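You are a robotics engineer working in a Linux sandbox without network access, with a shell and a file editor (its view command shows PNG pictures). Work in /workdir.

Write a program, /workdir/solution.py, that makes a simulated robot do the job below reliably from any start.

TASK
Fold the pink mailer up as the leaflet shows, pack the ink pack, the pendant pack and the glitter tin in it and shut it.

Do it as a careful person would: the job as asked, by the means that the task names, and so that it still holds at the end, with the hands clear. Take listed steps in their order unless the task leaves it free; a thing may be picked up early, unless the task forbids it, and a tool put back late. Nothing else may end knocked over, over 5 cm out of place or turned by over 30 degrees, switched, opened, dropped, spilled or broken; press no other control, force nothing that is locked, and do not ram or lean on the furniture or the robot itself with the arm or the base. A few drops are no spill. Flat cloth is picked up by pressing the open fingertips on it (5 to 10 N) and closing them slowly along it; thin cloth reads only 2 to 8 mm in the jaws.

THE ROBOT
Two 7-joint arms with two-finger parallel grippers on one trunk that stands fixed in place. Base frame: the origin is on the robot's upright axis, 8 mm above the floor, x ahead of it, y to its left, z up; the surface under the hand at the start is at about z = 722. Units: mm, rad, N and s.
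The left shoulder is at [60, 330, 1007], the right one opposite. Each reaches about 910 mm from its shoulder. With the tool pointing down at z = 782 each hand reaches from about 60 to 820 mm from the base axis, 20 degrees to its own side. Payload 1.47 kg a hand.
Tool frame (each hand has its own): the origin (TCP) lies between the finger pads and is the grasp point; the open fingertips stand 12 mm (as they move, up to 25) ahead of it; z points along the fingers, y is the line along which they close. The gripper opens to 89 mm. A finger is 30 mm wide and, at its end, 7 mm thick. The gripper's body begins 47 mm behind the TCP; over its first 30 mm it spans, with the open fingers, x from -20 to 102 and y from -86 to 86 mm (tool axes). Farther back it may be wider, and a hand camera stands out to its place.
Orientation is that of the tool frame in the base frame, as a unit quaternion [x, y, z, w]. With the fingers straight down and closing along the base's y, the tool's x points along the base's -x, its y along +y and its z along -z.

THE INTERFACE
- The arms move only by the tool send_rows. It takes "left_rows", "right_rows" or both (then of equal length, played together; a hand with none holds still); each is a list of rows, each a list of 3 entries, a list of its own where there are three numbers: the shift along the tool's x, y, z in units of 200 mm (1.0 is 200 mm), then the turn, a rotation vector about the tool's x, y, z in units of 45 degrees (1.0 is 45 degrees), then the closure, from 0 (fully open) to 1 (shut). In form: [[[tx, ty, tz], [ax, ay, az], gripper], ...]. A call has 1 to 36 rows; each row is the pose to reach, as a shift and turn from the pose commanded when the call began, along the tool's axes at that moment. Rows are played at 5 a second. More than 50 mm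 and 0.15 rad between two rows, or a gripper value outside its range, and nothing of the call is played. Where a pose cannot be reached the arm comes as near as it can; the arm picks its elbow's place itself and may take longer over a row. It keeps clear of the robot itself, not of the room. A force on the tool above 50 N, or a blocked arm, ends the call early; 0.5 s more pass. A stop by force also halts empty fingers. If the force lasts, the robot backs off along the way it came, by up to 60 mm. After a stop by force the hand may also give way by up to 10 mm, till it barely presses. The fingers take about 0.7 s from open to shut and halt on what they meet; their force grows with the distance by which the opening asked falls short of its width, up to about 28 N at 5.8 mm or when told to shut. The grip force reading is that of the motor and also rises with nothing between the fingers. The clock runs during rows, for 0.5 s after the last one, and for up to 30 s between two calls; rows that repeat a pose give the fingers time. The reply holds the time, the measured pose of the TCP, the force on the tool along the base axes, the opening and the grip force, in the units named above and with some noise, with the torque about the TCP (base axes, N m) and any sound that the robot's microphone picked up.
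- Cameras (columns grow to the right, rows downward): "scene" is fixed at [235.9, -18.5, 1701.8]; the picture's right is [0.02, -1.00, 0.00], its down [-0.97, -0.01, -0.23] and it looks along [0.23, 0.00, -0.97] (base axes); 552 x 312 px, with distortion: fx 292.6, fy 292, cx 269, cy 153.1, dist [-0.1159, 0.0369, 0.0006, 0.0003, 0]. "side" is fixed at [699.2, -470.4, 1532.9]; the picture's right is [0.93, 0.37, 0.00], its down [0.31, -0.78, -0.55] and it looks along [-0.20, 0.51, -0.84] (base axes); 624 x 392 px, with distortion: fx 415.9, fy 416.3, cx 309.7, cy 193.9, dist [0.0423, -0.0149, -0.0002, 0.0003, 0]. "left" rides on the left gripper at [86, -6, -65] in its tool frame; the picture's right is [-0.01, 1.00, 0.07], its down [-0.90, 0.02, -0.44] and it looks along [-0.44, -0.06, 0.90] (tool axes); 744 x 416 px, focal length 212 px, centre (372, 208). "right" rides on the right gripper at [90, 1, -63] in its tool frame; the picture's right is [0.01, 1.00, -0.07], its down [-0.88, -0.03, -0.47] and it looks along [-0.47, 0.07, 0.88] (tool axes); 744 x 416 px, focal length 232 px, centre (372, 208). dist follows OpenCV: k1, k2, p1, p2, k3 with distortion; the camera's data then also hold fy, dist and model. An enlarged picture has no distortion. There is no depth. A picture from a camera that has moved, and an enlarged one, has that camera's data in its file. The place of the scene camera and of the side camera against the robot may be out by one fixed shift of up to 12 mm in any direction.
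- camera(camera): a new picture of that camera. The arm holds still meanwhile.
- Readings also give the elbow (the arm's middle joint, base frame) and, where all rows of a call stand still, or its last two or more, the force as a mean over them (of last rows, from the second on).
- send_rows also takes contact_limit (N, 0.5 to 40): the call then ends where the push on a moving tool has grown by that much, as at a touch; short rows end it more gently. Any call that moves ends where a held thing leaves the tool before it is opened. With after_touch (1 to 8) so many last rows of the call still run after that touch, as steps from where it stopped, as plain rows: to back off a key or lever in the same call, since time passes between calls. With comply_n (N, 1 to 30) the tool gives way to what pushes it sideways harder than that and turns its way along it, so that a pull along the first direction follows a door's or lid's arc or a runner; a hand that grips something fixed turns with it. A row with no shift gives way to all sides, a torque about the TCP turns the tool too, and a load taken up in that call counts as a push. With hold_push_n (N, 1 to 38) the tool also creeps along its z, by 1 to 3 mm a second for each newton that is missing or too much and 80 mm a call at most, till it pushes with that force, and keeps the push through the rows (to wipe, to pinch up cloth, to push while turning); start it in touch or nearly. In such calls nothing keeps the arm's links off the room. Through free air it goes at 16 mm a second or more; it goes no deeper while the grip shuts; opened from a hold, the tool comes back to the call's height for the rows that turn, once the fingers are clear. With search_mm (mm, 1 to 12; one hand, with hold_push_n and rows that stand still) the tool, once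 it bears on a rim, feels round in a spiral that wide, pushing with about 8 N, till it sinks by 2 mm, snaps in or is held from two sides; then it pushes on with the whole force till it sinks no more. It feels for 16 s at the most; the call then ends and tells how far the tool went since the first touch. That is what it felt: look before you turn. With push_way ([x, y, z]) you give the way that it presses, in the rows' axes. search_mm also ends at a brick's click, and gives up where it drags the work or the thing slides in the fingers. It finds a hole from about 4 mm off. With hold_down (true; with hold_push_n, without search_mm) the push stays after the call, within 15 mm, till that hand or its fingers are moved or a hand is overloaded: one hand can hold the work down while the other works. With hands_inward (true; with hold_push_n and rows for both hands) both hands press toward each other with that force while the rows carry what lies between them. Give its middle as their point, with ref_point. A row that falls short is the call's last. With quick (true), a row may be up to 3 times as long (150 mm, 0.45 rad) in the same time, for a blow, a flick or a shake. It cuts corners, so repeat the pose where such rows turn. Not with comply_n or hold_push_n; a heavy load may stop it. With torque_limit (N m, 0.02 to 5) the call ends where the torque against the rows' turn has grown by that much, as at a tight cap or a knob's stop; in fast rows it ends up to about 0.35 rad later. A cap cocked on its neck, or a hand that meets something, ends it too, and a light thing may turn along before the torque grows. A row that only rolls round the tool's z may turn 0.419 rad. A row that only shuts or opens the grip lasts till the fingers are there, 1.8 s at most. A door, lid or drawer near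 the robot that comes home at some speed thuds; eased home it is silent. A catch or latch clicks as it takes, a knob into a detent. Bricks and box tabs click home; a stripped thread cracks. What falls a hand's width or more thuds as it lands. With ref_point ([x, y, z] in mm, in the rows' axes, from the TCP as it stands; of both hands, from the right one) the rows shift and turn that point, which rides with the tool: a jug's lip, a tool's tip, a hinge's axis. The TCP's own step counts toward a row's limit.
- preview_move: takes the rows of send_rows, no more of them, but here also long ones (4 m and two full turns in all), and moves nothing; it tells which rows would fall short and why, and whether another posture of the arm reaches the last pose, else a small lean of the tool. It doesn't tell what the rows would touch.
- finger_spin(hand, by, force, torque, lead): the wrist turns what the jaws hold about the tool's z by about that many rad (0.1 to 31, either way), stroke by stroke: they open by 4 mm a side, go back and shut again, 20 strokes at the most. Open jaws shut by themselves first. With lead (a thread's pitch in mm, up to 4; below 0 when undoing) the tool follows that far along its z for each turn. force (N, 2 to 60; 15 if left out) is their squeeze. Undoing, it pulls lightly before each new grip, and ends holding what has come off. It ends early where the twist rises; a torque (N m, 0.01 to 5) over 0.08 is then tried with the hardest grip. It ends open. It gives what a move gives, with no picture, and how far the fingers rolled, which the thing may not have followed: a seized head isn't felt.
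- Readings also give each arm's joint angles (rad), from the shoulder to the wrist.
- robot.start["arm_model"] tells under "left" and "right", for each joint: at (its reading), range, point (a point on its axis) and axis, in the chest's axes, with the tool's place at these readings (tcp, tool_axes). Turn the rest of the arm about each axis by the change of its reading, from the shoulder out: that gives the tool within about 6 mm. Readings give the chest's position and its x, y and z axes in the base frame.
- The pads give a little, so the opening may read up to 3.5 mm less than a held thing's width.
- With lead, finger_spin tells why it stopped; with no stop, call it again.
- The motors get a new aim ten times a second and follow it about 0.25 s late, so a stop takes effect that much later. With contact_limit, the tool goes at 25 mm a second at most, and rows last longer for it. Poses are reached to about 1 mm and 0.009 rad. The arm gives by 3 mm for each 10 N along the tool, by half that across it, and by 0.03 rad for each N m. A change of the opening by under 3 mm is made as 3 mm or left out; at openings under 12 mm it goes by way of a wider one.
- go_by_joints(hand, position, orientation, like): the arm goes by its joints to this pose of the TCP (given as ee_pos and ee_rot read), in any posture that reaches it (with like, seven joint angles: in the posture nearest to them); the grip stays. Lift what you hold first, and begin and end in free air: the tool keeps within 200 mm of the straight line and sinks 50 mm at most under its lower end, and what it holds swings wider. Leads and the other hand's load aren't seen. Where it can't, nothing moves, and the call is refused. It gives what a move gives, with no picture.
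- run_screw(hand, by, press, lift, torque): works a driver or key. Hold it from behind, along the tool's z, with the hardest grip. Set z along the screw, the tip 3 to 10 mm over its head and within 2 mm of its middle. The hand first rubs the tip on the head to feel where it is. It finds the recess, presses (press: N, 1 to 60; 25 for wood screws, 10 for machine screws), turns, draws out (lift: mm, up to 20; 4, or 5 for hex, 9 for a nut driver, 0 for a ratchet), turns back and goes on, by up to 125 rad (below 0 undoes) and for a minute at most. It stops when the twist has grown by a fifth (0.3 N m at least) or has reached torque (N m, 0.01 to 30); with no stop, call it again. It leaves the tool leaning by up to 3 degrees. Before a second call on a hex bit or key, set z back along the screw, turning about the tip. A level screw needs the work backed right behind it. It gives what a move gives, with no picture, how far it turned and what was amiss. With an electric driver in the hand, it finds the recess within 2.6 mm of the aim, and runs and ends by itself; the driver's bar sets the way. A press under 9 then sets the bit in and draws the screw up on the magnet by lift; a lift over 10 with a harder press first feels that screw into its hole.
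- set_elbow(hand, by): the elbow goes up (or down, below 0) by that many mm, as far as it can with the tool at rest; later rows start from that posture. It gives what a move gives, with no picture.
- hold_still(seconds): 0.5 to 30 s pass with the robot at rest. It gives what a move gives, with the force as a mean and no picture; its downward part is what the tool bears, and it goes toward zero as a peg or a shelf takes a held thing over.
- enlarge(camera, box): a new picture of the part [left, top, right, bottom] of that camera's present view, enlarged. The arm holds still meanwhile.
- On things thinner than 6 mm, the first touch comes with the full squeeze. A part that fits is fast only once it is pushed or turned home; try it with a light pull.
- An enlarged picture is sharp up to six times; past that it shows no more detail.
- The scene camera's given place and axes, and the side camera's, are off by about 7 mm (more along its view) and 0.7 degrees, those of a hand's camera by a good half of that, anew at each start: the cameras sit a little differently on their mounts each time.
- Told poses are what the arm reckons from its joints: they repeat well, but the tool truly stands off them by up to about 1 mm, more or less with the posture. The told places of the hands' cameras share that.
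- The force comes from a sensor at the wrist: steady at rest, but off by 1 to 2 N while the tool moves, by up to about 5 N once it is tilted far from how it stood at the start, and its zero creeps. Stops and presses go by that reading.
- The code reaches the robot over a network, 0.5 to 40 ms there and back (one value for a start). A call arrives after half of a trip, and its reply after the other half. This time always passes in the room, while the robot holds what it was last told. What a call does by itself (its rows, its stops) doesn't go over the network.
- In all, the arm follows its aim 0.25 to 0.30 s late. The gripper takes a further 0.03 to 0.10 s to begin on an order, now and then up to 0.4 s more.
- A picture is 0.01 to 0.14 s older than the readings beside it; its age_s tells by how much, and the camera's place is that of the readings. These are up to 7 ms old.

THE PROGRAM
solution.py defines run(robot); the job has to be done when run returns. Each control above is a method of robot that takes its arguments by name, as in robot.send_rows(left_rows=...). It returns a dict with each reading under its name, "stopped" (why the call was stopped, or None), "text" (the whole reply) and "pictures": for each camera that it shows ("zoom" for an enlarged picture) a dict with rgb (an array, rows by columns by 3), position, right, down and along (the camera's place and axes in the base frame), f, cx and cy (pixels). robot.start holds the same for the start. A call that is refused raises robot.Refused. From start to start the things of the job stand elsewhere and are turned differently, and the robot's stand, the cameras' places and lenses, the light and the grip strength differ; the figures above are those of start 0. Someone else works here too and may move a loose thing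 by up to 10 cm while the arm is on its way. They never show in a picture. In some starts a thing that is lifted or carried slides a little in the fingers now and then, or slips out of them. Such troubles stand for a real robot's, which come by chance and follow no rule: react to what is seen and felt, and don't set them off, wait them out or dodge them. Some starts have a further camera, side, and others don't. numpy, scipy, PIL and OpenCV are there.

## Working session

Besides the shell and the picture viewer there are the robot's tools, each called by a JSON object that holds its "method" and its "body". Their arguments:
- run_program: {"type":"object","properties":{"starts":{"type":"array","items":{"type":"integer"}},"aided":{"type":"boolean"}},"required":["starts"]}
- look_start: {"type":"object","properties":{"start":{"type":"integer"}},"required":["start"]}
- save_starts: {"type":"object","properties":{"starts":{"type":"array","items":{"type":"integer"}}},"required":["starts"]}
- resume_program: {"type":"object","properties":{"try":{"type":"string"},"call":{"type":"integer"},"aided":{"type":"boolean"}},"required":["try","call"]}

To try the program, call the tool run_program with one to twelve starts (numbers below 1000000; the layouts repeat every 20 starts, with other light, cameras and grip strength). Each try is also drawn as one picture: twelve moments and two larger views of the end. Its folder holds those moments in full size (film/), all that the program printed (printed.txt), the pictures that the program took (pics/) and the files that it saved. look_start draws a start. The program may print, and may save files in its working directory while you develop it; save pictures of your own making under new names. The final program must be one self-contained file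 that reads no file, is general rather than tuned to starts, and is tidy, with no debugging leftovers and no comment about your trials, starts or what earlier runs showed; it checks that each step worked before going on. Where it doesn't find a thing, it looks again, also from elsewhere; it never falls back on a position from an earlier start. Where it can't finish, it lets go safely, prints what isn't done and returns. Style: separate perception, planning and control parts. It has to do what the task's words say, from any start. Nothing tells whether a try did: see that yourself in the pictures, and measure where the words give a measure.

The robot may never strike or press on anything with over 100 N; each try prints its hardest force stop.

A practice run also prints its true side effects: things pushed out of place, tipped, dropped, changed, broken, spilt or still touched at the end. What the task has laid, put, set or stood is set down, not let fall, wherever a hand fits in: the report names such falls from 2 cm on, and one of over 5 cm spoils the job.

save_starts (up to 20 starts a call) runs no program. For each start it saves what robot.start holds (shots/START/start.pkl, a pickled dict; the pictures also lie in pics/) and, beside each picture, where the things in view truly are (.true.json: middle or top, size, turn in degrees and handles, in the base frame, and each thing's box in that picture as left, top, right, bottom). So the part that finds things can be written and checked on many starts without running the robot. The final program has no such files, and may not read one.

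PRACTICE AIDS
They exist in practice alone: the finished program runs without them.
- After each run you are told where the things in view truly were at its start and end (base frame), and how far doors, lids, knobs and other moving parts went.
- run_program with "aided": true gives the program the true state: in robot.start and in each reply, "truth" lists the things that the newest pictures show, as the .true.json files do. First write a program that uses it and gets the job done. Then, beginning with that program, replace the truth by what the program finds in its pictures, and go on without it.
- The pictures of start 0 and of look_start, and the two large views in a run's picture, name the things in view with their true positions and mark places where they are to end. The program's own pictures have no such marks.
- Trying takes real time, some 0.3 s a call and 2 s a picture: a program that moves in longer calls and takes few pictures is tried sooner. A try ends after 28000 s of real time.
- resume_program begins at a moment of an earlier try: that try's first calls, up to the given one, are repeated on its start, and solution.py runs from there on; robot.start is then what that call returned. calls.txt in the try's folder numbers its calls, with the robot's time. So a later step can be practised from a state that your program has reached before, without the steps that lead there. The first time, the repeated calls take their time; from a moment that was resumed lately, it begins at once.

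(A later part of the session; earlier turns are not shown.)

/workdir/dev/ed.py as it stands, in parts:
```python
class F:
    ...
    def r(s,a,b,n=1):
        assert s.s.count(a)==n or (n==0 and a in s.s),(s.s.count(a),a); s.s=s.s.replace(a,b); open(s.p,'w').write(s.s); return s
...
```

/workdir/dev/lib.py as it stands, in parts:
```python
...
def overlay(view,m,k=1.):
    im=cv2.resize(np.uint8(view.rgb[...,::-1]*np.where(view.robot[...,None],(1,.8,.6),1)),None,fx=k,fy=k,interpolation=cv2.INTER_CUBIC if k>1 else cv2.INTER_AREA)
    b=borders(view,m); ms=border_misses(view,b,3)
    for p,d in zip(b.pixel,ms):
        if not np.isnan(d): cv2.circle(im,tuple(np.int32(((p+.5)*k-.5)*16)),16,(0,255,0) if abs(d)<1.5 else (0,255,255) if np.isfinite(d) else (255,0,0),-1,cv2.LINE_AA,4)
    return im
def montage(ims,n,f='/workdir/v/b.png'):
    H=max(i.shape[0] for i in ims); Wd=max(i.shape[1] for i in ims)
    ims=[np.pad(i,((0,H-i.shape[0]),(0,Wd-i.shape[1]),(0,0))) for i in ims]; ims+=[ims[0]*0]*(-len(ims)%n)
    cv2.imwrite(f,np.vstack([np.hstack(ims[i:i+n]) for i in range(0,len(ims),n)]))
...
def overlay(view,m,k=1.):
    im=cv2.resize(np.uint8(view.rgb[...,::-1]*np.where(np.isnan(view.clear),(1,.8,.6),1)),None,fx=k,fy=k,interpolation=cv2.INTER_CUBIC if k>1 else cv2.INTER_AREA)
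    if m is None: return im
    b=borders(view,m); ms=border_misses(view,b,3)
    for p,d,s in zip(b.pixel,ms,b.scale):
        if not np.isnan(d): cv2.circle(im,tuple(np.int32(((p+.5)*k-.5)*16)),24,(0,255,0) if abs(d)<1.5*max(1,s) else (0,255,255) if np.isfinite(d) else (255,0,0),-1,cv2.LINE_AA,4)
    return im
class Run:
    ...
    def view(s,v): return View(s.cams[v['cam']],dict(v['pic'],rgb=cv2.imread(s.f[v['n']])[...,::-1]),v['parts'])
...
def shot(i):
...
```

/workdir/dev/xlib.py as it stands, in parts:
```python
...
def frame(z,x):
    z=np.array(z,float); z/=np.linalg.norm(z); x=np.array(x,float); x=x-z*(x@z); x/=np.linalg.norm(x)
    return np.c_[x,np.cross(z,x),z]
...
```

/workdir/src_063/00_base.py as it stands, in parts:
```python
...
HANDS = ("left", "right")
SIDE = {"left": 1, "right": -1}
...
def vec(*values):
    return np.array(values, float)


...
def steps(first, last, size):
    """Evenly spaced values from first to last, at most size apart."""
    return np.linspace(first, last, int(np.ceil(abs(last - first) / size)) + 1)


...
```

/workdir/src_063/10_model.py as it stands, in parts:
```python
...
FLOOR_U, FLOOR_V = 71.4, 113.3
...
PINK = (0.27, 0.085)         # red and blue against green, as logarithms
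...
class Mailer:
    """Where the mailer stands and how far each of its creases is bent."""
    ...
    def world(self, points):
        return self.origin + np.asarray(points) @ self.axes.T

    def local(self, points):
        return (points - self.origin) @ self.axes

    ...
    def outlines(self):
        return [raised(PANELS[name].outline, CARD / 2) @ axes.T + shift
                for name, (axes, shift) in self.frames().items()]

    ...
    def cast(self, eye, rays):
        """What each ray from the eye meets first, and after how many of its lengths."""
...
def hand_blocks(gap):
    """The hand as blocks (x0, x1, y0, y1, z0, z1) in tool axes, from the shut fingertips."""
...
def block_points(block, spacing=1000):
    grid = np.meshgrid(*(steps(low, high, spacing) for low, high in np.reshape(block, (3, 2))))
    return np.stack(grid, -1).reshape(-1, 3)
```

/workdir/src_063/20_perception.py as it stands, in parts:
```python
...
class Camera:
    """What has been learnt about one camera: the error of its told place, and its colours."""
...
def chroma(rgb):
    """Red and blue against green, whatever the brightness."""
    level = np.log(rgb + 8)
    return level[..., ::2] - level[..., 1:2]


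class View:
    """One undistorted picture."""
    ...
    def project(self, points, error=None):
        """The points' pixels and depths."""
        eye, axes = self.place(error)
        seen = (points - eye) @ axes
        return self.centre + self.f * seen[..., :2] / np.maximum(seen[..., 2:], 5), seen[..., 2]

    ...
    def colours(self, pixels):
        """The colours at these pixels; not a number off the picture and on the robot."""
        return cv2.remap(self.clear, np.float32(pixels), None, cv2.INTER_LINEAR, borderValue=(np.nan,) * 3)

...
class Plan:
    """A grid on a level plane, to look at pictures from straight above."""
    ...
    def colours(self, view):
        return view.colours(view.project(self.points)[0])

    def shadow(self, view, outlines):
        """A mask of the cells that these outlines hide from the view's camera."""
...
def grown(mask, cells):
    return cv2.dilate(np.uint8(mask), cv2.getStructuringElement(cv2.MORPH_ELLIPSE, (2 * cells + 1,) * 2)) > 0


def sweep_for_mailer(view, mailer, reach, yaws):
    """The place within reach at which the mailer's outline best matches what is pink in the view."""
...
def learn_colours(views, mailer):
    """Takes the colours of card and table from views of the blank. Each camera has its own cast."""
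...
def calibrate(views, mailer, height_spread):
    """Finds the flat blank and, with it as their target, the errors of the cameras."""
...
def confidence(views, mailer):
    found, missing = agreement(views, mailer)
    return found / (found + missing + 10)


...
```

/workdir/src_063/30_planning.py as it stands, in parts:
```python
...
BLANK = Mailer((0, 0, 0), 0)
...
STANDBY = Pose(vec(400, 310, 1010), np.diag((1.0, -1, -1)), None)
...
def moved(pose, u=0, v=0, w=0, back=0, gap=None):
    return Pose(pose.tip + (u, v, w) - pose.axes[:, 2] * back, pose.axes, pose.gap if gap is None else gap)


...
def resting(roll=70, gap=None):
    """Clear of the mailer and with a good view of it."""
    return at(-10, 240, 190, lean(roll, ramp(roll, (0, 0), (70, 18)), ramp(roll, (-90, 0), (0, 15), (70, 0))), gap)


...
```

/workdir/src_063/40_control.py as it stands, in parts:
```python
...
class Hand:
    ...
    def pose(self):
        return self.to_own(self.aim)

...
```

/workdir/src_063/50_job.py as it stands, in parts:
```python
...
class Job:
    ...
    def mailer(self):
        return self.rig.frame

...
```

```bash
cd /workdir; cat runs/063_start317/pics/006_zoom.json; echo; cat runs/063_start317/pics/000_scene.json; echo; cat > /tmp/a.py <<'E'
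exec(open('/workdir/dev/lib.py').read())
d='/workdir/runs/063_start317/pics/'
montage([cv2.imread(d+n+'.png') for n in ('000_scene','006_zoom','008_zoom','012_zoom')],2)
E
python3 /tmp/a.py; cat src/30_planning.py | head -120
```

```text
{"position": [304.6, -321.5, 1693.8], "right": [0.8219, -0.5696, 0.0], "down": [-0.5344, -0.771, -0.3464], "along": [0.1973, 0.2847, -0.9381], "f": 267.4, "cx": 288.2, "cy": 154.8, "age_s": 0.089}
{"position": [304.6, -321.5, 1693.8], "right": [0.8219, -0.5696, 0.0], "down": [-0.5344, -0.771, -0.3464], "along": [0.1973, 0.2847, -0.9381], "f": 296.4, "cx": 288.0, "cy": 154.5, "fy": 296.8, "dist": [-0.1071, 0.0274, -0.0013, -0.0006, 0], "model": "radial", "age_s": 0.091}
# ======================================================================== planning
# Poses are planned for the left hand in the mailer's frame; the right hand plays them mirrored.
# The tip is where the fingertips would be if the jaws were shut. A gap of None keeps the jaws.

Pose = namedtuple("Pose", "tip axes gap")
BLANK = Mailer((0, 0, 0), 0)
SIDE_WALL = 9.6              # thickness of a finished side wall
SIDE_FACE = FLOOR_V + CARD / 2
WORKING_DISTANCE = (400, 430)    # from the robot to the mailer's floor, so that the arms reach all of it
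WORKING_YAW = 15

# These two are given in the base frame: out of the scene camera's way, and in line with the forearm.
STANDBY = Pose(vec(400, 310, 1010), np.diag((1.0, -1, -1)), None)
STRAIGHT_WRIST = Pose(vec(540, 300, 1070), turn(V, -58) @ STANDBY.axes, None)
POSTURE = [1.0, -0.35, -0.55, 2.1, -0.15, 1.3, 0.5]      # elbow up, and room to roll either way


def lean(roll, out=0, forward=0):
    """Fingers down with the camera at the back (roll 0), outward (90) or in front (-180), then leant."""
    return turn(V, -forward) @ turn(U, -out) @ turn(W, roll) @ np.diag((1.0, -1, -1))


def at(u, v, w, axes, gap=None):
    return Pose(vec(u, v, w), axes, gap)


def moved(pose, u=0, v=0, w=0, back=0, gap=None):
    return Pose(pose.tip + (u, v, w) - pose.axes[:, 2] * back, pose.axes, pose.gap if gap is None else gap)


def swung(pose, pivot, axis, angle):
    swing = turn(axis, angle)
    return Pose(pivot + swing @ (pose.tip - pivot), swing @ pose.axes, pose.gap)


def by_finger(point, axes, gap, way):
    """Puts the end of the finger that lies toward way at the point."""
    across = axes[:, 1] * np.sign(axes[:, 1] @ way)
    return Pose(point - across * gap / 2 + axes[:, 2] * setback(gap), axes, gap)


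def standing(u, v, axes, gap=0):
    """Stands the lowest corners of the fingertips on flat card."""
    corners = np.array([(x, y * (gap / 2 + 6), -setback(gap)) for x in (-15, 15) for y in (-1, 1)]) @ axes.T
    return Pose(vec(u, v, CARD) - corners[corners[:, 2] < corners[:, 2].min() + 1].mean(0), axes, gap)


def spot(panel, u, v, bends):
    """Where a point of the blank lies with these bends, and the way its outer face looks."""
    axes, shift = BLANK.bent(bends).frames()[panel]
    return shift + axes @ (u, v, CARD / 2), -axes[:, 2]


def pushing(point, normal, axes):
    """Lays the shut fingertips against a panel's outer face."""
    x, y, z = normal @ axes
    thickness = max(abs(x) * FINGER + abs(y) * 6, abs(x) * 8 + abs(y) * 13 + z * 10)
    return Pose(point + normal * (thickness + CARD / 2), axes, 0)


def ramp(value, *pairs):
    """Interpolates between (value, result) pairs."""
    return np.interp(value, *zip(*pairs))


def resting(roll=70, gap=None):
    """Clear of the mailer and with a good view of it."""
    return at(-10, 240, 190, lean(roll, ramp(roll, (0, 0), (70, 18)), ramp(roll, (-90, 0), (0, 15), (70, 0))), gap)


def rolling(first, last):
    return [resting(roll) for roll in steps(first, last, 90)]


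def edge_pose(finger, inward, height, tilt, yaw):
    """Open jaws with the narrow side of one finger (-1 the far one, 1 the near one) at the front edge."""
    axes = turn(W, yaw) @ lean(-180, tilt)
    corner = axes @ lean(-180).T @ (FINGER, finger * 47.5, setback(OPEN))
    return Pose(vec(inward - 139, 20 + finger * 47.5, height) - corner, axes, OPEN)


def edge_lift(edge, push):
    """The far finger drags the edge up till the near one can slip under it; then both raise it."""
    def inward(height, share=1.0):
        return edge + push * share + WALL - np.sqrt(WALL ** 2 - height ** 2)

    drag = [edge_pose(-1, inward(height), height, height * 0.7 - 2, 4) for height in steps(0, 12, 1)]
    slip = [edge_pose(-1, inward(12), 12, 6.4, 0), edge_pose(1, inward(12), 1.4, 6.4, -3),
            edge_pose(1, inward(14), 3, 0, -3), edge_pose(1, inward(14), 3, 0, 0)]
    rise = [edge_pose(1, inward(WALL * sin(angle), 0.5), WALL * sin(angle) - 11, 0, 0) for angle in steps(20, 60, 4)]
    return drag, slip, rise


def front_wall_push(angle):
    reach = ramp(angle, (20, 62), (70, 52))
    point, normal = spot("front", -FLOOR_U - reach, 25, {"front": angle})
    return Pose(point + normal * CARD / 2 - (15, 0, 4), lean(0, 10, 15), 0)


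FRONT_GRIP = at(-FLOOR_U, 45, 38, lean(90, 20), 0)
FRONT_HOLD = moved(FRONT_GRIP, w=-2)      # presses the mailer on the table
GRIP_TILT = 0.2                           # the share of the floor's swing by which the hand turns along


def floor_swing(angle):
    """The gripped front wall carries the floor up round the back crease."""
    tilt = turn(V, angle * GRIP_TILT)
    crease = vec(FLOOR_U - 2 * FLOOR_U * cos(angle), FRONT_GRIP.tip[1], CARD / 2 + 2 * FLOOR_U * sin(angle))
    return Pose(crease + tilt @ W * (FRONT_GRIP.tip[2] - CARD / 2), tilt @ FRONT_GRIP.axes, 0)


def around_front_wall(angle, floor):
    """Open jaws above the front wall, and down on both sides of it."""
    low = moved(floor_swing(floor), u=-52 * cos(angle + floor * (1 - GRIP_TILT)), gap=44)
    return [moved(low, v=25, w=70), low]


def lid_sweep(angle):
    """The side of the fingers pushes the wing's far edge; then their tip slides down to the back wall."""
    reach, v, out, forward = (ramp(angle, (100, first), (128, last))
```

View /workdir/v/b.png

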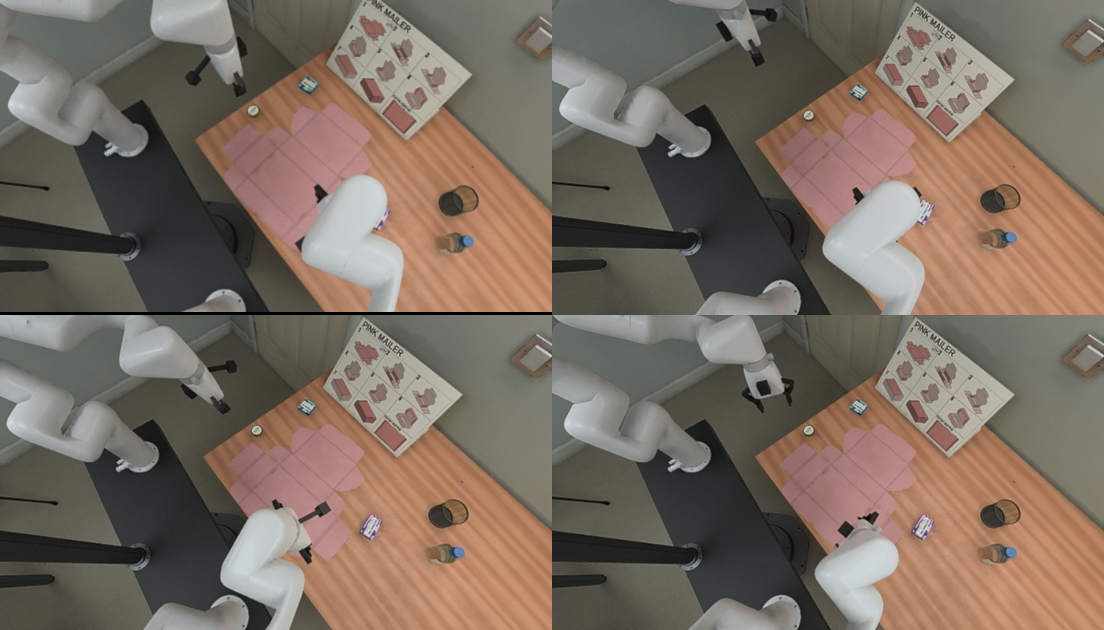

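```bash
cd /workdir; cat > /tmp/a.py <<'E'
exec(open('/workdir/dev/lib.py').read())
d='/workdir/runs/063_start317/pics/'
m=Mailer((430,-15,731),0); ims=[]
for f in sorted(glob.glob(d+'*_zoom.json')):
    p=json.load(open(f))
    if p['position'][2]<1500: print(f[-14:],p['position']); continue
    p['rgb']=cv2.imread(f[:-4]+'png')[...,::-1]
    v=View(Camera('scene'),p)
    if p['f']>300: print('zoomed'); continue
    s,m=sweep_for_mailer(v,m,300,steps(-60,60,2)); print(f[-14:],s,m.origin,m.yaw)
    im=np.uint8(v.rgb[...,::-1]).copy()
    for o in m.outlines(): cv2.polylines(im,[np.int32(v.project(o)[0])],True,(0,255,0))
    ims.append(im)
    pk=chroma(v.rgb).sum(-1); ims.append(cv2.cvtColor(np.uint8(((pk-np.median(pk)).clip(-.3,.5)+.3)/.8*255),cv2.COLOR_GRAY2BGR))
montage(ims[:6],2)
E
python3 /tmp/a.py
```

```text
/001_zoom.json [343.6, 159.5, 1062.3]
/002_zoom.json [347.7, -307.1, 1061.9]
/006_zoom.json 0.17702512443065643 [ 440. -110.  731.] 10.0
/008_zoom.json 0.16893711686134338 [ 445. -115.  731.] 12.0
/009_zoom.json [472.4, 219.2, 1048.4]
/010_zoom.json [435.8, -259.8, 1054.7]
/012_zoom.json 0.18647459149360657 [ 440. -115.  731.] 12.0
/013_zoom.json [447.4, 330.0, 947.9]
/014_zoom.json [394.4, -363.2, 954.3]
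zoomed
/018_zoom.json [442.8, 137.6, 1032.0]
/019_zoom.json [420.9, -185.5, 1039.0]
/020_zoom.json 0.15859673917293549 [ 445. -115.  731.] 12.0
/022_zoom.json 0.1824517846107483 [ 445. -115.  731.] 12.0
/023_zoom.json [509.7, 278.5, 1049.8]
/024_zoom.json [372.9, -182.5, 1056.0]
/026_zoom.json 0.18976205587387085 [ 445. -115.  731.] 12.0
/027_zoom.json [507.1, 392.7, 948.7]
/028_zoom.json [312.1, -274.3, 954.9]
zoomed
```

View /workdir/v/b.png

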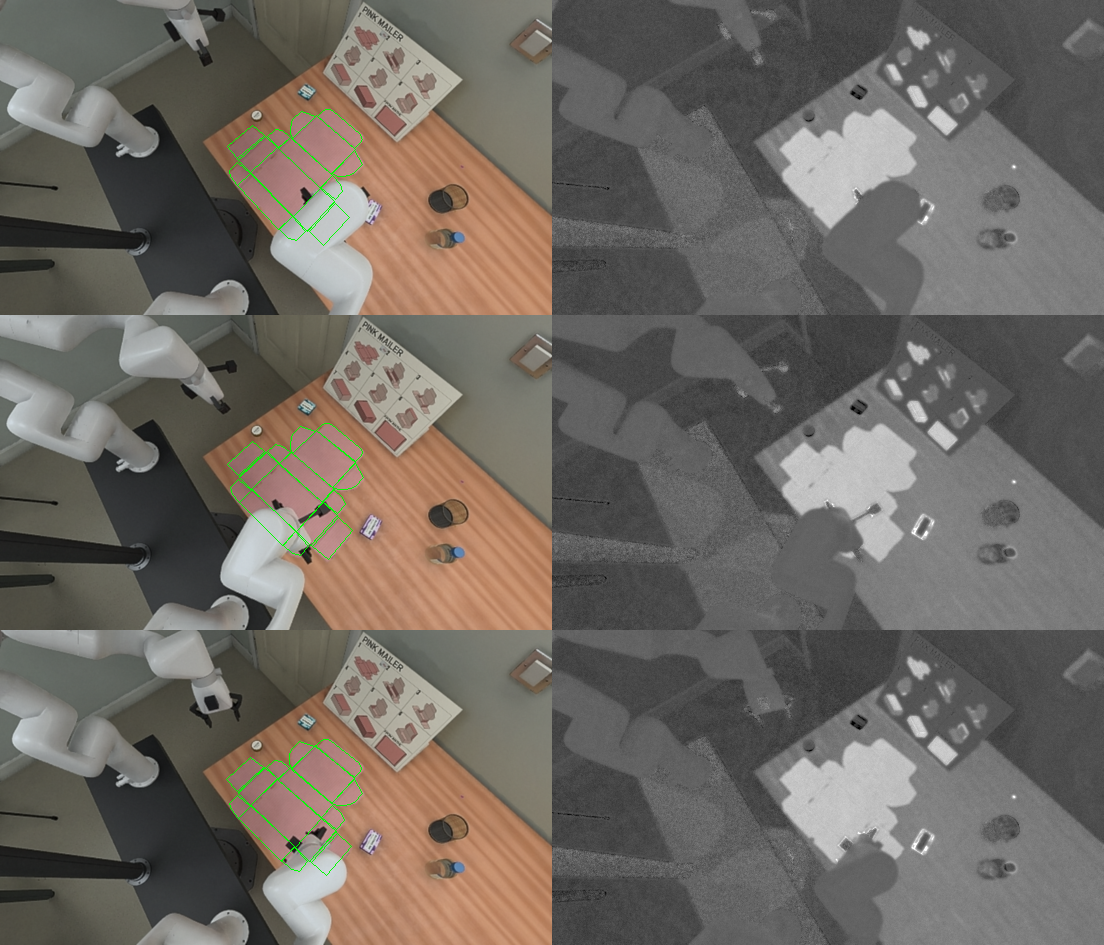

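```bash
cd /workdir; cat > dev/surv.py <<'E'
"""replay find_blank's calibration from a run's pictures"""
exec(open('/workdir/dev/lib.py').read())
def load(run):
    d=f'/workdir/runs/{run}/pics/'; P=[]
    for f in sorted(glob.glob(d+'*_zoom.json'))[:10]:
        p=json.load(open(f)); p['rgb']=cv2.imread(f[:-4]+'png')[...,::-1]; P.append(p)
    return P
NAMES=['left','right','scene','scene','left','right','scene','left','right','scene']
def parts(frame,pose):
    out=[]
    for h in HANDS:
        M=np.diag((1.,SIDE[h],1)); t=frame.world(M@pose.tip); R=frame.axes@M@pose.axes@M
        out+=[block_points(b)@R.T+t for b in hand_blocks(88.8)]
    return out
def survey(run,dz=0):
    P=load(run); cams={n:Camera(n) for n in NAMES}
    tips=[vec(*p['position'])+(88*np.sign(p['along'][0]),0,-64-25) for p in P[:2]]
    sp=[block_points(b)@(np.diag((-1.,1,-1)) if p['along'][0]>0 else np.diag((1.,-1,-1))).T+t for p,t in zip(P,tips) for b in hand_blocks(88.8)]
    m=Mailer((tips[0]+tips[1])/2-W*(270-dz),0)
    views=[View(cams[n],p,sp) for n,p in zip(NAMES[:2],P[:2])]
    m=sweep_for_mailer(View(cams['scene'],P[2],parts(BLANK,STANDBY)),m,300,steps(-60,60,2))[1]
    middle=[View(cams[n],p,parts(m,moved(resting(0),w=50))) for n,p in zip(NAMES[3:6],P[3:6])]
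    views+=middle+[View(cams[n],p,parts(m,resting())) for n,p in zip(NAMES[6:],P[6:])]
    m=sweep_for_mailer(views[-4],m,300,steps(-60,60,2))[1]
    return views,middle,m,cams
E
cat > /tmp/a.py <<'E'
exec(open('/workdir/dev/surv.py').read())
views,middle,m,cams=survey('063_start317')
print(m.origin,m.yaw)
learn_colours([views[-4],*middle[1:]],m)
for c in cams.values(): print(c.name,c.grey,c.unmix.ravel())
montage([overlay(v,m,.7) for v in views],3,'/workdir/v/a.png')
f=calibrate(views,m,30); print(f.origin,f.yaw,[round(confidence([v],f),2) for v in views]); 
for c in cams.values(): print(c.name,c.error)
montage([overlay(v,f,.7) for v in views],3)
E
python3 /tmp/a.py
```

```text
[403.65 -18.8  703.1 ] -4.0
left [ 0.12 -0.17] [ 2.02  1.68  5.35 -5.35]
right [ 0.09 -0.15] [ 2.02  1.68  5.35 -5.35]
scene [ 0.02 -0.1 ] [ 2.02  1.68  5.35 -5.35]
[406.07 -25.68 718.62] -7.089848109803111 [np.float64(0.05), np.float64(0.07), np.float64(0.2), np.float64(0.07), np.float64(0.07), np.float64(0.17), np.float64(0.12), np.float64(0.13), np.float64(0.09)]
left [-3.68 -0.83  6.41 -0.12 -0.48 -0.14]
right [-1.93 -3.88 -6.5  -0.15 -0.33  1.17]
scene [-2.42 -0.06 -9.92  0.55 -0.83  2.6 ]
```

View /workdir/v/a.png

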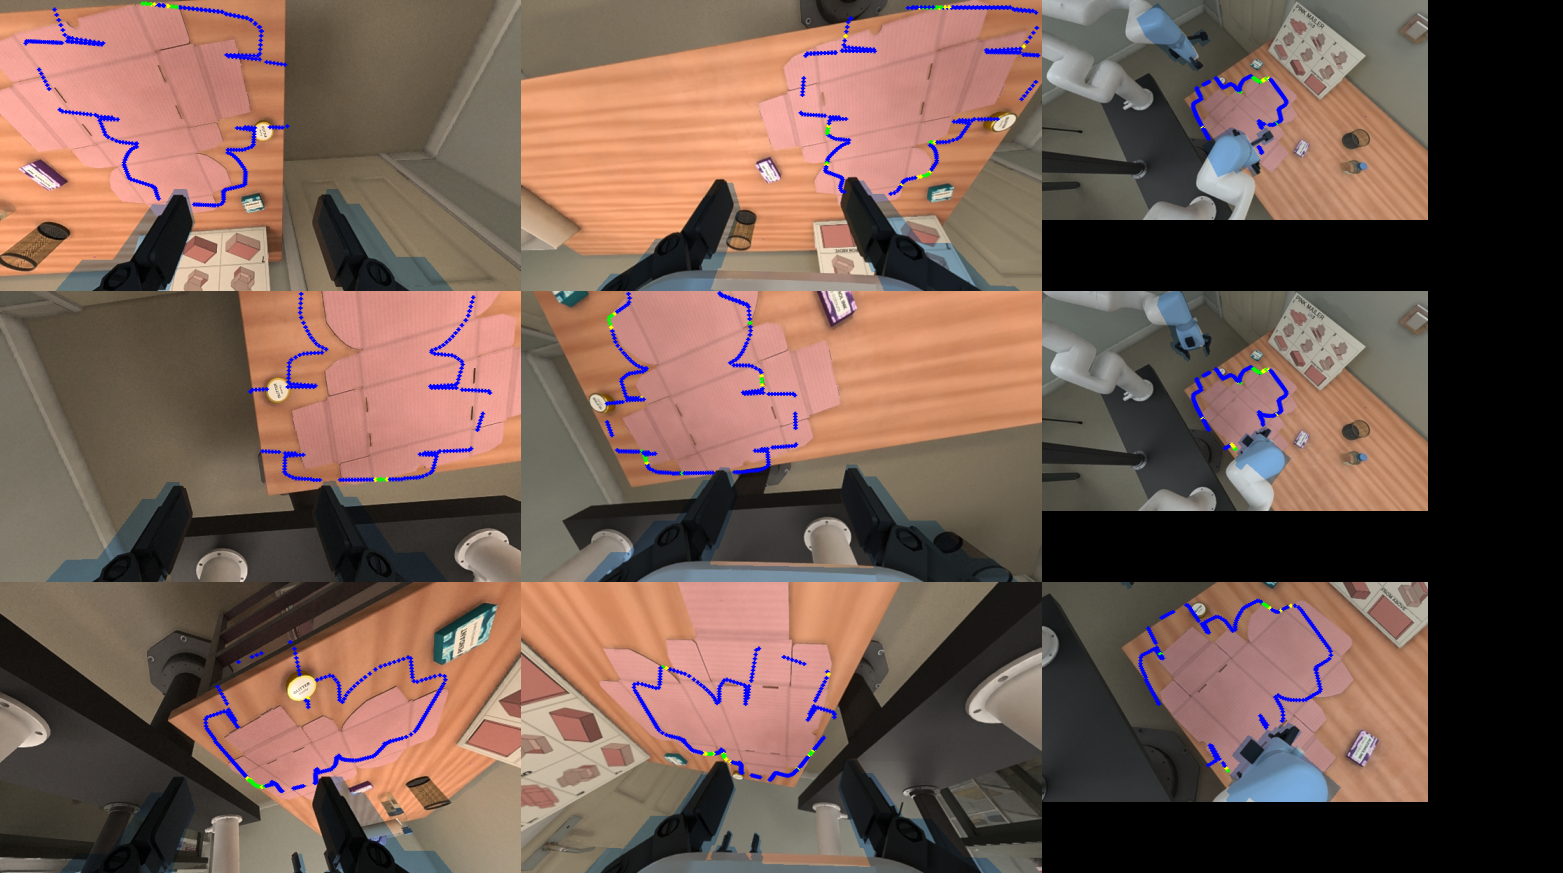

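```bash
cd /workdir
for d in runs/*; do if [ -f $d/calls.txt ] && [ "$(sed -n '1p;3p;6p;10p' $d/calls.txt | awk '{printf "%s ", $NF}')" = "enlarge go_by_joints send_rows send_rows " ] && [ -f $d/pics/001_zoom.png ]; then echo -n "$(basename $d) "; fi; done > /tmp/survruns.txt; cat /tmp/survruns.txt; echo; nproc; ls shots | tr '\n' ' '; df -h /workdir | tail -1
```

```text
049_start132 049_start54 049_start56 049_start58 051_start58 051_start60 051_start61 051_start62 051_start63 051_start64 051_start65 051_start66 056_start66 056_start67 056_start68 056_start69 056_start70 056_start71 056_start72 056_start73 056_start74 056_start75 056_start76 056_start77 057_start300 057_start301 057_start302 057_start303 057_start304 057_start305 057_start318 057_start319 058_start301 060_start301 060_start303 060_start305 060_start318 061_start301 061_start303 061_start305 061_start318 063_start306 063_start307 063_start308 063_start309 063_start310 063_start311 063_start312 063_start313 063_start314 063_start315 063_start316 063_start317 
2
0 1 10 100 101 102 103 104 105 106 107 108 109 11 110 111 112 113 114 115 116 117 118 119 12 13 132 135 136 137 138 14 15 152 155 156 157 158 16 17 172 175 176 177 178 18 19 192 197 198 2 20 21 212 218 22 23 24 25 26 27 28 29 3 30 31 32 33 34 35 36 37 38 39 4 5 6 7 8 9 /dev/vda        252G  7.7G   74G  10% /
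```

{"method": "save_starts", "body": {"starts": [1000,1001,1002,1003,1004,1005,1006,1007,1008,1009,1010,1011,1012,1013,1014,1015,1016,1017,1018,1019]}}

```text
shots/1000: start.pkl, pics/000_scene.true.json, pics/000_right.true.json, pics/000_left.true.json, pics/000_side.true.json
shots/1001: start.pkl, pics/000_scene.true.json, pics/000_right.true.json, pics/000_left.true.json, pics/000_side.true.json
shots/1002: start.pkl, pics/000_scene.true.json, pics/000_right.true.json, pics/000_left.true.json, pics/000_side.true.json
shots/1003: start.pkl, pics/000_scene.true.json, pics/000_right.true.json, pics/000_left.true.json, pics/000_side.true.json
shots/1004: start.pkl, pics/000_scene.true.json, pics/000_right.true.json, pics/000_left.true.json, pics/000_side.true.json
shots/1005: start.pkl, pics/000_scene.true.json, pics/000_right.true.json, pics/000_left.true.json, pics/000_side.true.json
shots/1006: start.pkl, pics/000_scene.true.json, pics/000_right.true.json, pics/000_left.true.json, pics/000_side.true.json
shots/1007: start.pkl, pics/000_scene.true.json, pics/000_right.true.json, pics/000_left.true.json, pics/000_side.true.json
shots/1008: start.pkl, pics/000_scene.true.json, pics/000_right.true.json, pics/000_left.true.json, pics/000_side.true.json
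shots/1009: start.pkl, pics/000_scene.true.json, pics/000_right.true.json, pics/000_left.true.json, pics/000_side.true.json
shots/1010: start.pkl, pics/000_scene.true.json, pics/000_right.true.json, pics/000_left.true.json, pics/000_side.true.json
shots/1011: start.pkl, pics/000_scene.true.json, pics/000_right.true.json, pics/000_left.true.json, pics/000_side.true.json
shots/1012: start.pkl, pics/000_scene.true.json, pics/000_right.true.json, pics/000_left.true.json, pics/000_side.true.json
shots/1013: start.pkl, pics/000_scene.true.json, pics/000_right.true.json, pics/000_left.true.json, pics/000_side.true.json
shots/1014: start.pkl, pics/000_scene.true.json, pics/000_right.true.json, pics/000_left.true.json, pics/000_side.true.json
shots/1015: start.pkl, pics/000_scene.true.json, pics/000_right.true.json, pics/000_left.true.json, pics/000_side.true.json
shots/1016: start.pkl, pics/000_scene.true.json, pics/000_right.true.json, pics/000_left.true.json, pics/000_side.true.json
shots/1017: start.pkl, pics/000_scene.true.json, pics/000_right.true.json, pics/000_left.true.json, pics/000_side.true.json
shots/1018: start.pkl, pics/000_scene.true.json, pics/000_right.true.json, pics/000_left.true.json, pics/000_side.true.json
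shots/1019: start.pkl, pics/000_scene.true.json, pics/000_right.true.json, pics/000_left.true.json, pics/000_side.true.json
```

```bash
cd /workdir; cat > /tmp/a.py <<'E'
exec(open('/workdir/dev/lib.py').read())
import os
ids=sorted(int(i) for i in os.listdir('shots'))
for i in ids:
    st,vs,T,m=shot(i); v=vs[0]
    plan=Plan(m.world((100,0,0)),330,4); t=chroma(plan.colours(v)); ins=plan.shadow(v,m.outlines())>0; sh=~np.isnan(t[...,0])
    s=t.sum(-1)
    cc=t[sh&~grown(~ins,4)]; cc=cc[cc.sum(1)>np.percentile(cc.sum(1),90)-.12]
    card=np.median(cc,0); tab=np.median(t[sh&(m.local(plan.points)[...,0]>FLOOR_U)&grown(ins,12)&~grown(ins,4)],0)
    h=(st['left_ee_pos'][2]+st['right_ee_pos'][2])/2-25-m.origin[2]
    if i<20 or i>=1000: print(i,m.origin.round(),round(m.yaw),'h',round(h),'cam',v.position.round(),'card',card,'d',card-tab,'sd',cc.std(0))
E
python3 /tmp/a.py
```

```text
0 [375.  10. 722.] -11 h 276 cam [ 236.  -18. 1702.] card [ 0.32 -0.09] d [-0.03  0.31] sd [0.04 0.01]
1 [401.  -6. 728.] -6 h 293 cam [ 413.   -3. 1714.] card [ 0.32 -0.02] d [0.19 0.46] sd [0.01 0.01]
2 [429. -29. 736.] 4 h 289 cam [ 297.   88. 1692.] card [0.38 0.01] d [0.08 0.3 ] sd [0.01 0.01]
3 [425.  29. 730.] 5 h 301 cam [ 366. -146. 1710.] card [0.38 0.02] d [0.2  0.33] sd [0.01 0.01]
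4 [388.  39. 726.] -9 h 295 cam [ 216.  -42. 1690.] card [0.36 0.12] d [0.08 0.46] sd [0.01 0.01]
5 [405. -71. 735.] -1 h 258 cam [ 400. -144. 1741.] card [0.25 0.05] d [0.21 0.4 ] sd [0.01 0.01]
6 [397.  66. 736.] 0 h 249 cam [ 335.   -7. 1766.] card [ 0.24 -0.05] d [0.05 0.35] sd [0.01 0.01]
7 [ 442. -100.  734.] -2 h 233 cam [ 362. -137. 1724.] card [ 0.26 -0.05] d [0.06 0.51] sd [0.01 0.01]
8 [439. -40. 722.] 15 h 309 cam [ 159. -268. 1986.] card [ 0.36 -0.02] d [0.08 0.52] sd [0.01 0.01]
9 [450.  20. 731.] -9 h 246 cam [ 204. -119. 1646.] card [ 0.32 -0.08] d [0.15 0.49] sd [0.01 0.01]
10 [432.  64. 737.] -14 h 278 cam [ 279.  -45. 1702.] card [0.38 0.03] d [0.18 0.45] sd [0.01 0.01]
11 [370.  21. 721.] -3 h 268 cam [ 351.  -69. 1737.] card [0.44 0.06] d [0.15 0.63] sd [0.01 0.01]
12 [407. 116. 735.] -19 h 256 cam [ 191. -235. 2032.] card [ 0.31 -0.08] d [0.05 0.24] sd [0.01 0.01]
13 [475. -31. 735.] 11 h 258 cam [ 317.  -55. 1689.] card [0.43 0.1 ] d [0.17 0.46] sd [0.01 0.01]
14 [390.  30. 726.] -5 h 256 cam [ 258. -136. 2057.] card [0.31 0.08] d [0.09 0.48] sd [0.01 0.01]
15 [459. -84. 723.] 21 h 300 cam [ 255.  -45. 1685.] card [0.26 0.04] d [0.13 0.41] sd [0.01 0.01]
16 [356.  -7. 723.] -1 h 314 cam [ 394.  -22. 1728.] card [ 0.38 -0.04] d [0.07 0.45] sd [0.01 0.01]
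17 [ 429. -114.  731.] 12 h 260 cam [ 106. -320. 2007.] card [ 0.23 -0.06] d [0.1 0.4] sd [0.01 0.01]
18 [420.  79. 727.] -34 h 257 cam [ 312.  119. 1746.] card [ 0.29 -0.07] d [0.11 0.22] sd [0.01 0.01]
19 [446. -35. 735.] 2 h 293 cam [ 188. -193. 2049.] card [ 0.4  -0.06] d [0.19 0.36] sd [0.01 0.01]
1000 [375.  10. 722.] -11 h 264 cam [ 102.   29. 2028.] card [ 0.37 -0.01] d [0.17 0.32] sd [0.01 0.01]
1001 [401.  -6. 728.] -6 h 242 cam [ 197. -102. 1662.] card [0.34 0.04] d [0.05 0.36] sd [0.01 0.01]
1002 [429. -29. 736.] 4 h 237 cam [ 377.  124. 1700.] card [ 0.29 -0.02] d [0.04 0.29] sd [0.01 0.01]
1003 [425.  29. 730.] 5 h 253 cam [ 339.   -5. 1717.] card [ 0.31 -0.06] d [-0.    0.29] sd [0.01 0.01]
1004 [388.  39. 726.] -9 h 270 cam [ 294.  -55. 1710.] card [0.32 0.06] d [0.1  0.17] sd [0.01 0.01]
1005 [405. -71. 735.] -1 h 262 cam [ 309. -315. 1689.] card [ 0.34 -0.05] d [0.09 0.36] sd [0.01 0.01]
1006 [397.  66. 736.] 0 h 286 cam [ 344.  -14. 1767.] card [ 0.33 -0.06] d [0.2  0.42] sd [0.01 0.01]
1007 [ 442. -100.  734.] -2 h 239 cam [ 270. -132. 1704.] card [0.3  0.07] d [0.07 0.35] sd [0.01 0.01]
1008 [439. -40. 722.] 15 h 297 cam [ 365.  -97. 1701.] card [ 0.32 -0.03] d [0.19 0.35] sd [0.01 0.01]
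1009 [450.  20. 731.] -9 h 263 cam [ 247.   32. 1674.] card [0.29 0.06] d [0.15 0.37] sd [0.01 0.01]
1010 [432.  64. 737.] -14 h 253 cam [ 408. -113. 1721.] card [0.42 0.02] d [0.21 0.35] sd [0.01 0.01]
1011 [370.  21. 721.] -3 h 252 cam [ 389.  -20. 1743.] card [ 0.25 -0.04] d [0.14 0.29] sd [0.01 0.01]
1012 [407. 116. 735.] -19 h 260 cam [ 319. -180. 1707.] card [0.38 0.03] d [0.14 0.28] sd [0.02 0.01]
1013 [475. -31. 735.] 11 h 269 cam [ 466.  -27. 1718.] card [0.29 0.05] d [0.07 0.23] sd [0.01 0.01]
1014 [390.  30. 726.] -5 h 237 cam [ 361.  -12. 1730.] card [0.41 0.  ] d [0.16 0.59] sd [0.01 0.01]
1015 [459. -84. 723.] 21 h 259 cam [ 374. -221. 1692.] card [0.32 0.09] d [0.09 0.51] sd [0.01 0.01]
1016 [356.  -7. 723.] -1 h 302 cam [ 301.  225. 1682.] card [ 0.32 -0.01] d [0.03 0.21] sd [0.01 0.01]
1017 [ 429. -114.  731.] 12 h 270 cam [ 382. -125. 1740.] card [0.29 0.05] d [0.18 0.56] sd [0.01 0.01]
1018 [420.  79. 727.] -34 h 231 cam [ 331.   51. 1754.] card [0.35 0.01] d [0.12 0.53] sd [0.01 0.01]
1019 [446. -35. 735.] 2 h 266 cam [ 409. -197. 1736.] card [ 0.31 -0.06] d [0.03 0.15] sd [0.01 0.01]
```

```bash
cd /workdir; cat dev/ed.py; cat > /tmp/new.py <<'E'
old_sweep=sweep_for_mailer
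def common_pinks(tints):
    """The commonest of these tints that the card could have under some colour cast."""
    grid = Plan(vec(*PINK, 0), 0.3, 0.02).points[..., :2]
    counts = np.histogram2d(tints[..., 1].ravel(), tints[..., 0].ravel(), (grid[:, 0, 1], grid[0, :, 0]))[0]
    counts = cv2.GaussianBlur(counts, (0, 0), 1)
    peaks = (counts == cv2.dilate(counts, np.ones((7, 7))))
    return grid[:-1, :-1][peaks][np.argsort(-counts[peaks])[:3]] + 0.01

def sweep_for_mailer(view, mailer, reach, yaws):
    """The place within reach at which the mailer's outline best matches a pink patch in the view."""
    cell, half = 5, 400
    tints = chroma(Plan(mailer.origin, reach + half, cell).colours(view))
    patches = [np.float32(np.nan_to_num(np.exp(-((tints - pink) ** 2).sum(-1) / SG ** 2), nan=0.4))
               for pink in common_pinks(tints)]
    stencil, found = Plan(mailer.origin, half, cell), []
    for yaw in yaws:
        inside = stencil.shadow(view, Mailer(mailer.origin, yaw, mailer.bends).outlines()) > 0
        around = grown(inside, 4) & ~inside
        for patch in patches:
            match = cv2.matchTemplate(patch, np.float32(inside / inside.sum() - around / around.sum()), cv2.TM_CCORR)
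            _, score, _, best = cv2.minMaxLoc(match)
            found.append((score, Mailer(mailer.origin + vec(*best, 0) * cell - vec(reach, reach, 0), yaw, mailer.bends)))
    return max(found, key=lambda entry: entry[0])
SG=0.1
E
cat > /tmp/a.py <<'E'
exec(open('/workdir/dev/lib.py').read()); exec(open('/tmp/new.py').read())
import os
ids=sorted(int(i) for i in os.listdir('shots')); R=[]
t0=time.time()
for i in ids:
    st,vs,T,m=shot(i); v=vs[0]
    m0=Mailer((vec(*st['left_ee_pos'])+st['right_ee_pos'])/2-W*295,0); r=[]
    eye=v.position; tr=eye+(m.origin-eye)*(m0.origin[2]-eye[2])/(m.origin[2]-eye[2])
    for f in (old_sweep,sweep_for_mailer):
        s,g=f(v,m0,300,steps(-60,60,2)); r+=[s,np.linalg.norm(g.origin-tr),abs(g.yaw-m.yaw)]
    R.append(r)
    if max(r[1],r[4])>35 or max(r[2],r[5])>5: print(i,np.array(r))
R=np.array(R); print(len(R),time.time()-t0); print(np.percentile(R,[0,10,50,90,100],axis=0))
E
python3 /tmp/a.py
```

```text
class F:
    def __init__(s,n):
        import glob; s.p=glob.glob(f'/workdir/src/{n}*')[0] if n[0].isdigit() else '/workdir/'+n; s.s=open(s.p).read()
    def r(s,a,b,n=1):
        assert s.s.count(a)==n or (n==0 and a in s.s),(s.s.count(a),a); s.s=s.s.replace(a,b); open(s.p,'w').write(s.s); return s
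    def d(s,name,new):
        """replace a def (function or method) by new text"""
        import ast
        n=[x for x in ast.walk(ast.parse(s.s)) if isinstance(x,(ast.FunctionDef,ast.ClassDef)) and x.name==name]; assert len(n)==1,(name,len(n))
        L=s.s.split('\n'); e=n[0].end_lineno
        if not new:
            while e<len(L) and not L[e].strip(): e+=1
        s.s='\n'.join(L[:n[0].lineno-1]+(new.strip('\n').split('\n') if new else [])+L[e:]); open(s.p,'w').write(s.s); return s
12 [ 0.21 55.9  13.    0.63  5.12  1.  ]
28 [  0.14 163.75  17.     0.55  22.9    1.  ]
39 [  0.16 141.83  18.     0.37  54.61   4.  ]
135 [  0.34  21.62   1.     0.28 368.45  43.  ]
137 [  0.22 145.08  20.     0.31 372.64  24.  ]
177 [ 0.14 99.84  4.    0.55  2.89  0.  ]
192 [  0.27  11.14   1.     0.3  334.09  13.  ]
197 [  0.15  53.95  12.     0.32 382.39  30.  ]
1000 [  0.41  17.41   1.     0.2  349.57  67.  ]
1004 [  0.22  19.98   1.     0.31 300.42  13.  ]
1013 [  0.23   9.62   1.     0.27 416.13  47.  ]
1019 [  0.14   4.71   0.     0.3  412.16  26.  ]
100 60.0790798664093
[[  0.14   1.18   0.     0.2    2.22   0.  ]
 [  0.21   4.66   0.     0.54   6.21   0.  ]
 [  0.35  12.85   1.     0.73  12.72   1.  ]
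 [  0.45  26.42   2.     0.85  27.3    2.  ]
 [  0.53 163.75  20.     0.92 416.13  67.  ]]
```

```bash
cd /workdir; cat > /tmp/a.py <<'E'
exec(open('/workdir/dev/lib.py').read()); exec(open('/tmp/new.py').read())
ims=[]
for i in (39,135,137,192,197,1000,1004,1013,1019):
    st,vs,T,m=shot(i); v=vs[0]
    m0=Mailer((vec(*st['left_ee_pos'])+st['right_ee_pos'])/2-W*295,0)
    t=chroma(Plan(m0.origin,700,5).colours(v)); s=t.sum(-1)
    print(i,common_pinks(t).ravel(),np.median(t[s>np.nanpercentile(s,98)],0))
    ims.append(overlay(v,None,.8))
montage(ims,3)
E
python3 /tmp/a.py
```

```text
39 [ 0.08 -0.18  0.02 -0.08  0.32 -0.04] [ 0.34 -0.04]
135 [-0.02  0.02  0.16 -0.2   0.06 -0.1 ] [0.35 0.08]
137 [ 0.16 -0.12  0.36 -0.14  0.08  0.02] [0.46 0.06]
192 [ 0.08 -0.08  0.26 -0.1   0.04  0.04] [0.33 0.13]
197 [ 0.06 -0.02  0.12 -0.1   0.32 -0.2 ] [ 0.38 -0.02]
1000 [ 0.08 -0.04  0.12 -0.12  0.12 -0.2 ] [ 0.39 -0.01]
1004 [ 0.22 -0.1   0.04 -0.12 -0.02  0.02] [0.33 0.07]
1013 [ 0.2  -0.2  -0.02  0.02  0.04 -0.1 ] [0.31 0.06]
1019 [ 0.06 -0.04  0.08 -0.14  0.28 -0.2 ] [ 0.32 -0.05]
```

View /workdir/v/b.png

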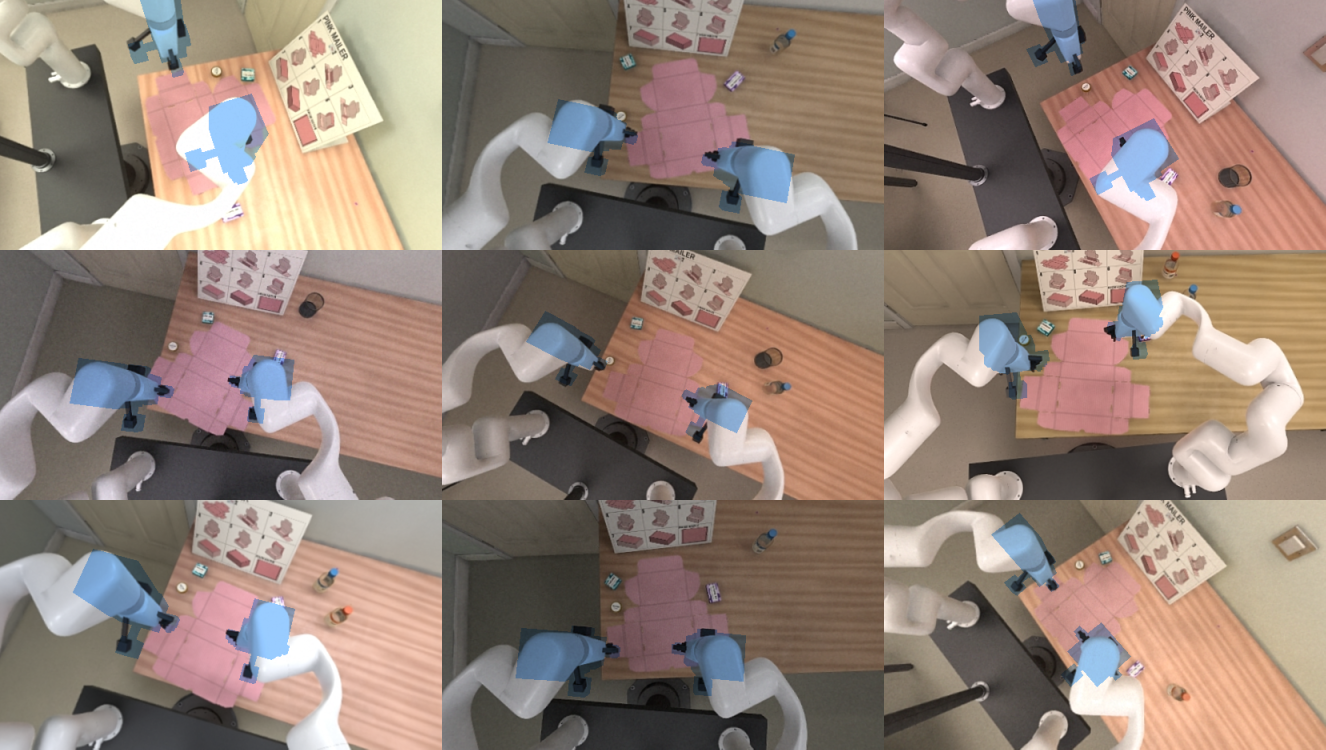

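```bash
cd /workdir; cat > /tmp/e.py <<'E'
exec(open('/workdir/dev/ed.py').read())
F('20').d('sweep_for_mailer','''
def pink_patches(tints):
    """Maps of what looks like each of the pinkest tints; one of them is the card, whatever the colour cast."""
    shown = tints[~np.isnan(tints[..., 0])]
    pinks = [np.median(part, axis=0) for part in np.array_split(shown[np.argsort(-shown.sum(1))[:2100]], 3)]
    return [np.float32(np.nan_to_num(np.exp(-((tints - pink) ** 2).sum(-1) / 0.1 ** 2), nan=0.4)) for pink in pinks]


def sweep_for_mailer(view, mailer, reach, yaws):
    """The place within reach at which the mailer's outline best matches a pink patch in the view."""
    cell, half = 5, 400
    patches = pink_patches(chroma(Plan(mailer.origin, reach + half, cell).colours(view)))
    stencil, corner, found = Plan(mailer.origin, half, cell), mailer.origin - vec(reach, reach, 0), []
    for yaw in yaws:
        inside = stencil.shadow(view, Mailer(mailer.origin, yaw, mailer.bends).outlines()) > 0
        around = grown(inside, 4) & ~inside
        for patch in patches:
            match = cv2.matchTemplate(patch, np.float32(inside / inside.sum() - around / around.sum()), cv2.TM_CCORR)
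            _, score, _, best = cv2.minMaxLoc(match)
            found.append((score, Mailer(corner + vec(*best, 0) * cell, yaw, mailer.bends)))
    return max(found, key=lambda entry: entry[0])
''')
E
python3 /tmp/e.py
cat > /tmp/old.py <<'E'
import ast
_s=open('/workdir/src_063/20_perception.py').read()
exec(ast.unparse([n for n in ast.parse(_s).body if getattr(n,'name','')=='sweep_for_mailer'][0]).replace('def sweep_for_mailer','def old_sweep'))
E
cat > /tmp/a.py <<'E'
exec(open('/workdir/dev/lib.py').read()); exec(open('/tmp/old.py').read())
import os
ids=sorted(int(i) for i in os.listdir('shots')); R=[]
t0=time.time()
for i in ids:
    st,vs,T,m=shot(i); v=vs[0]
    m0=Mailer((vec(*st['left_ee_pos'])+st['right_ee_pos'])/2-W*295,0); r=[]
    eye=v.position; tr=eye+(m.origin-eye)*(m0.origin[2]-eye[2])/(m.origin[2]-eye[2])
    for f in (old_sweep,sweep_for_mailer):
        s,g=f(v,m0,300,steps(-60,60,2)); r+=[s,np.linalg.norm(g.origin-tr),abs(g.yaw-m.yaw)]
    R.append(r+[m0.origin[2]-m.origin[2]])
    if max(r[1],r[4])>35 or max(r[2],r[5])>5: print(i,np.array(r))
R=np.array(R); print(len(R),time.time()-t0); print(np.percentile(R,[0,10,50,90,100],axis=0))
E
python3 /tmp/a.py
```

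```text
12 [ 0.21 55.9  13.    0.64  5.12  1.  ]
28 [  0.14 163.75  17.     0.55  22.9    1.  ]
39 [  0.16 141.83  18.     0.37  43.54   2.  ]
137 [  0.22 145.08  20.     0.64  16.29   0.  ]
177 [ 0.14 99.84  4.    0.56  2.89  0.  ]
197 [ 0.15 53.95 12.    0.56 16.92  2.  ]
100 59.21315026283264
[[  0.14   1.18   0.     0.37   2.22   0.   -43.9 ]
 [  0.21   4.66   0.     0.63   5.1    0.   -29.29]
 [  0.35  12.85   1.     0.75  12.5    1.    -4.3 ]
 [  0.45  26.42   2.     0.85  21.2    1.    25.76]
 [  0.53 163.75  20.     0.92  43.54   2.    44.5 ]]
```

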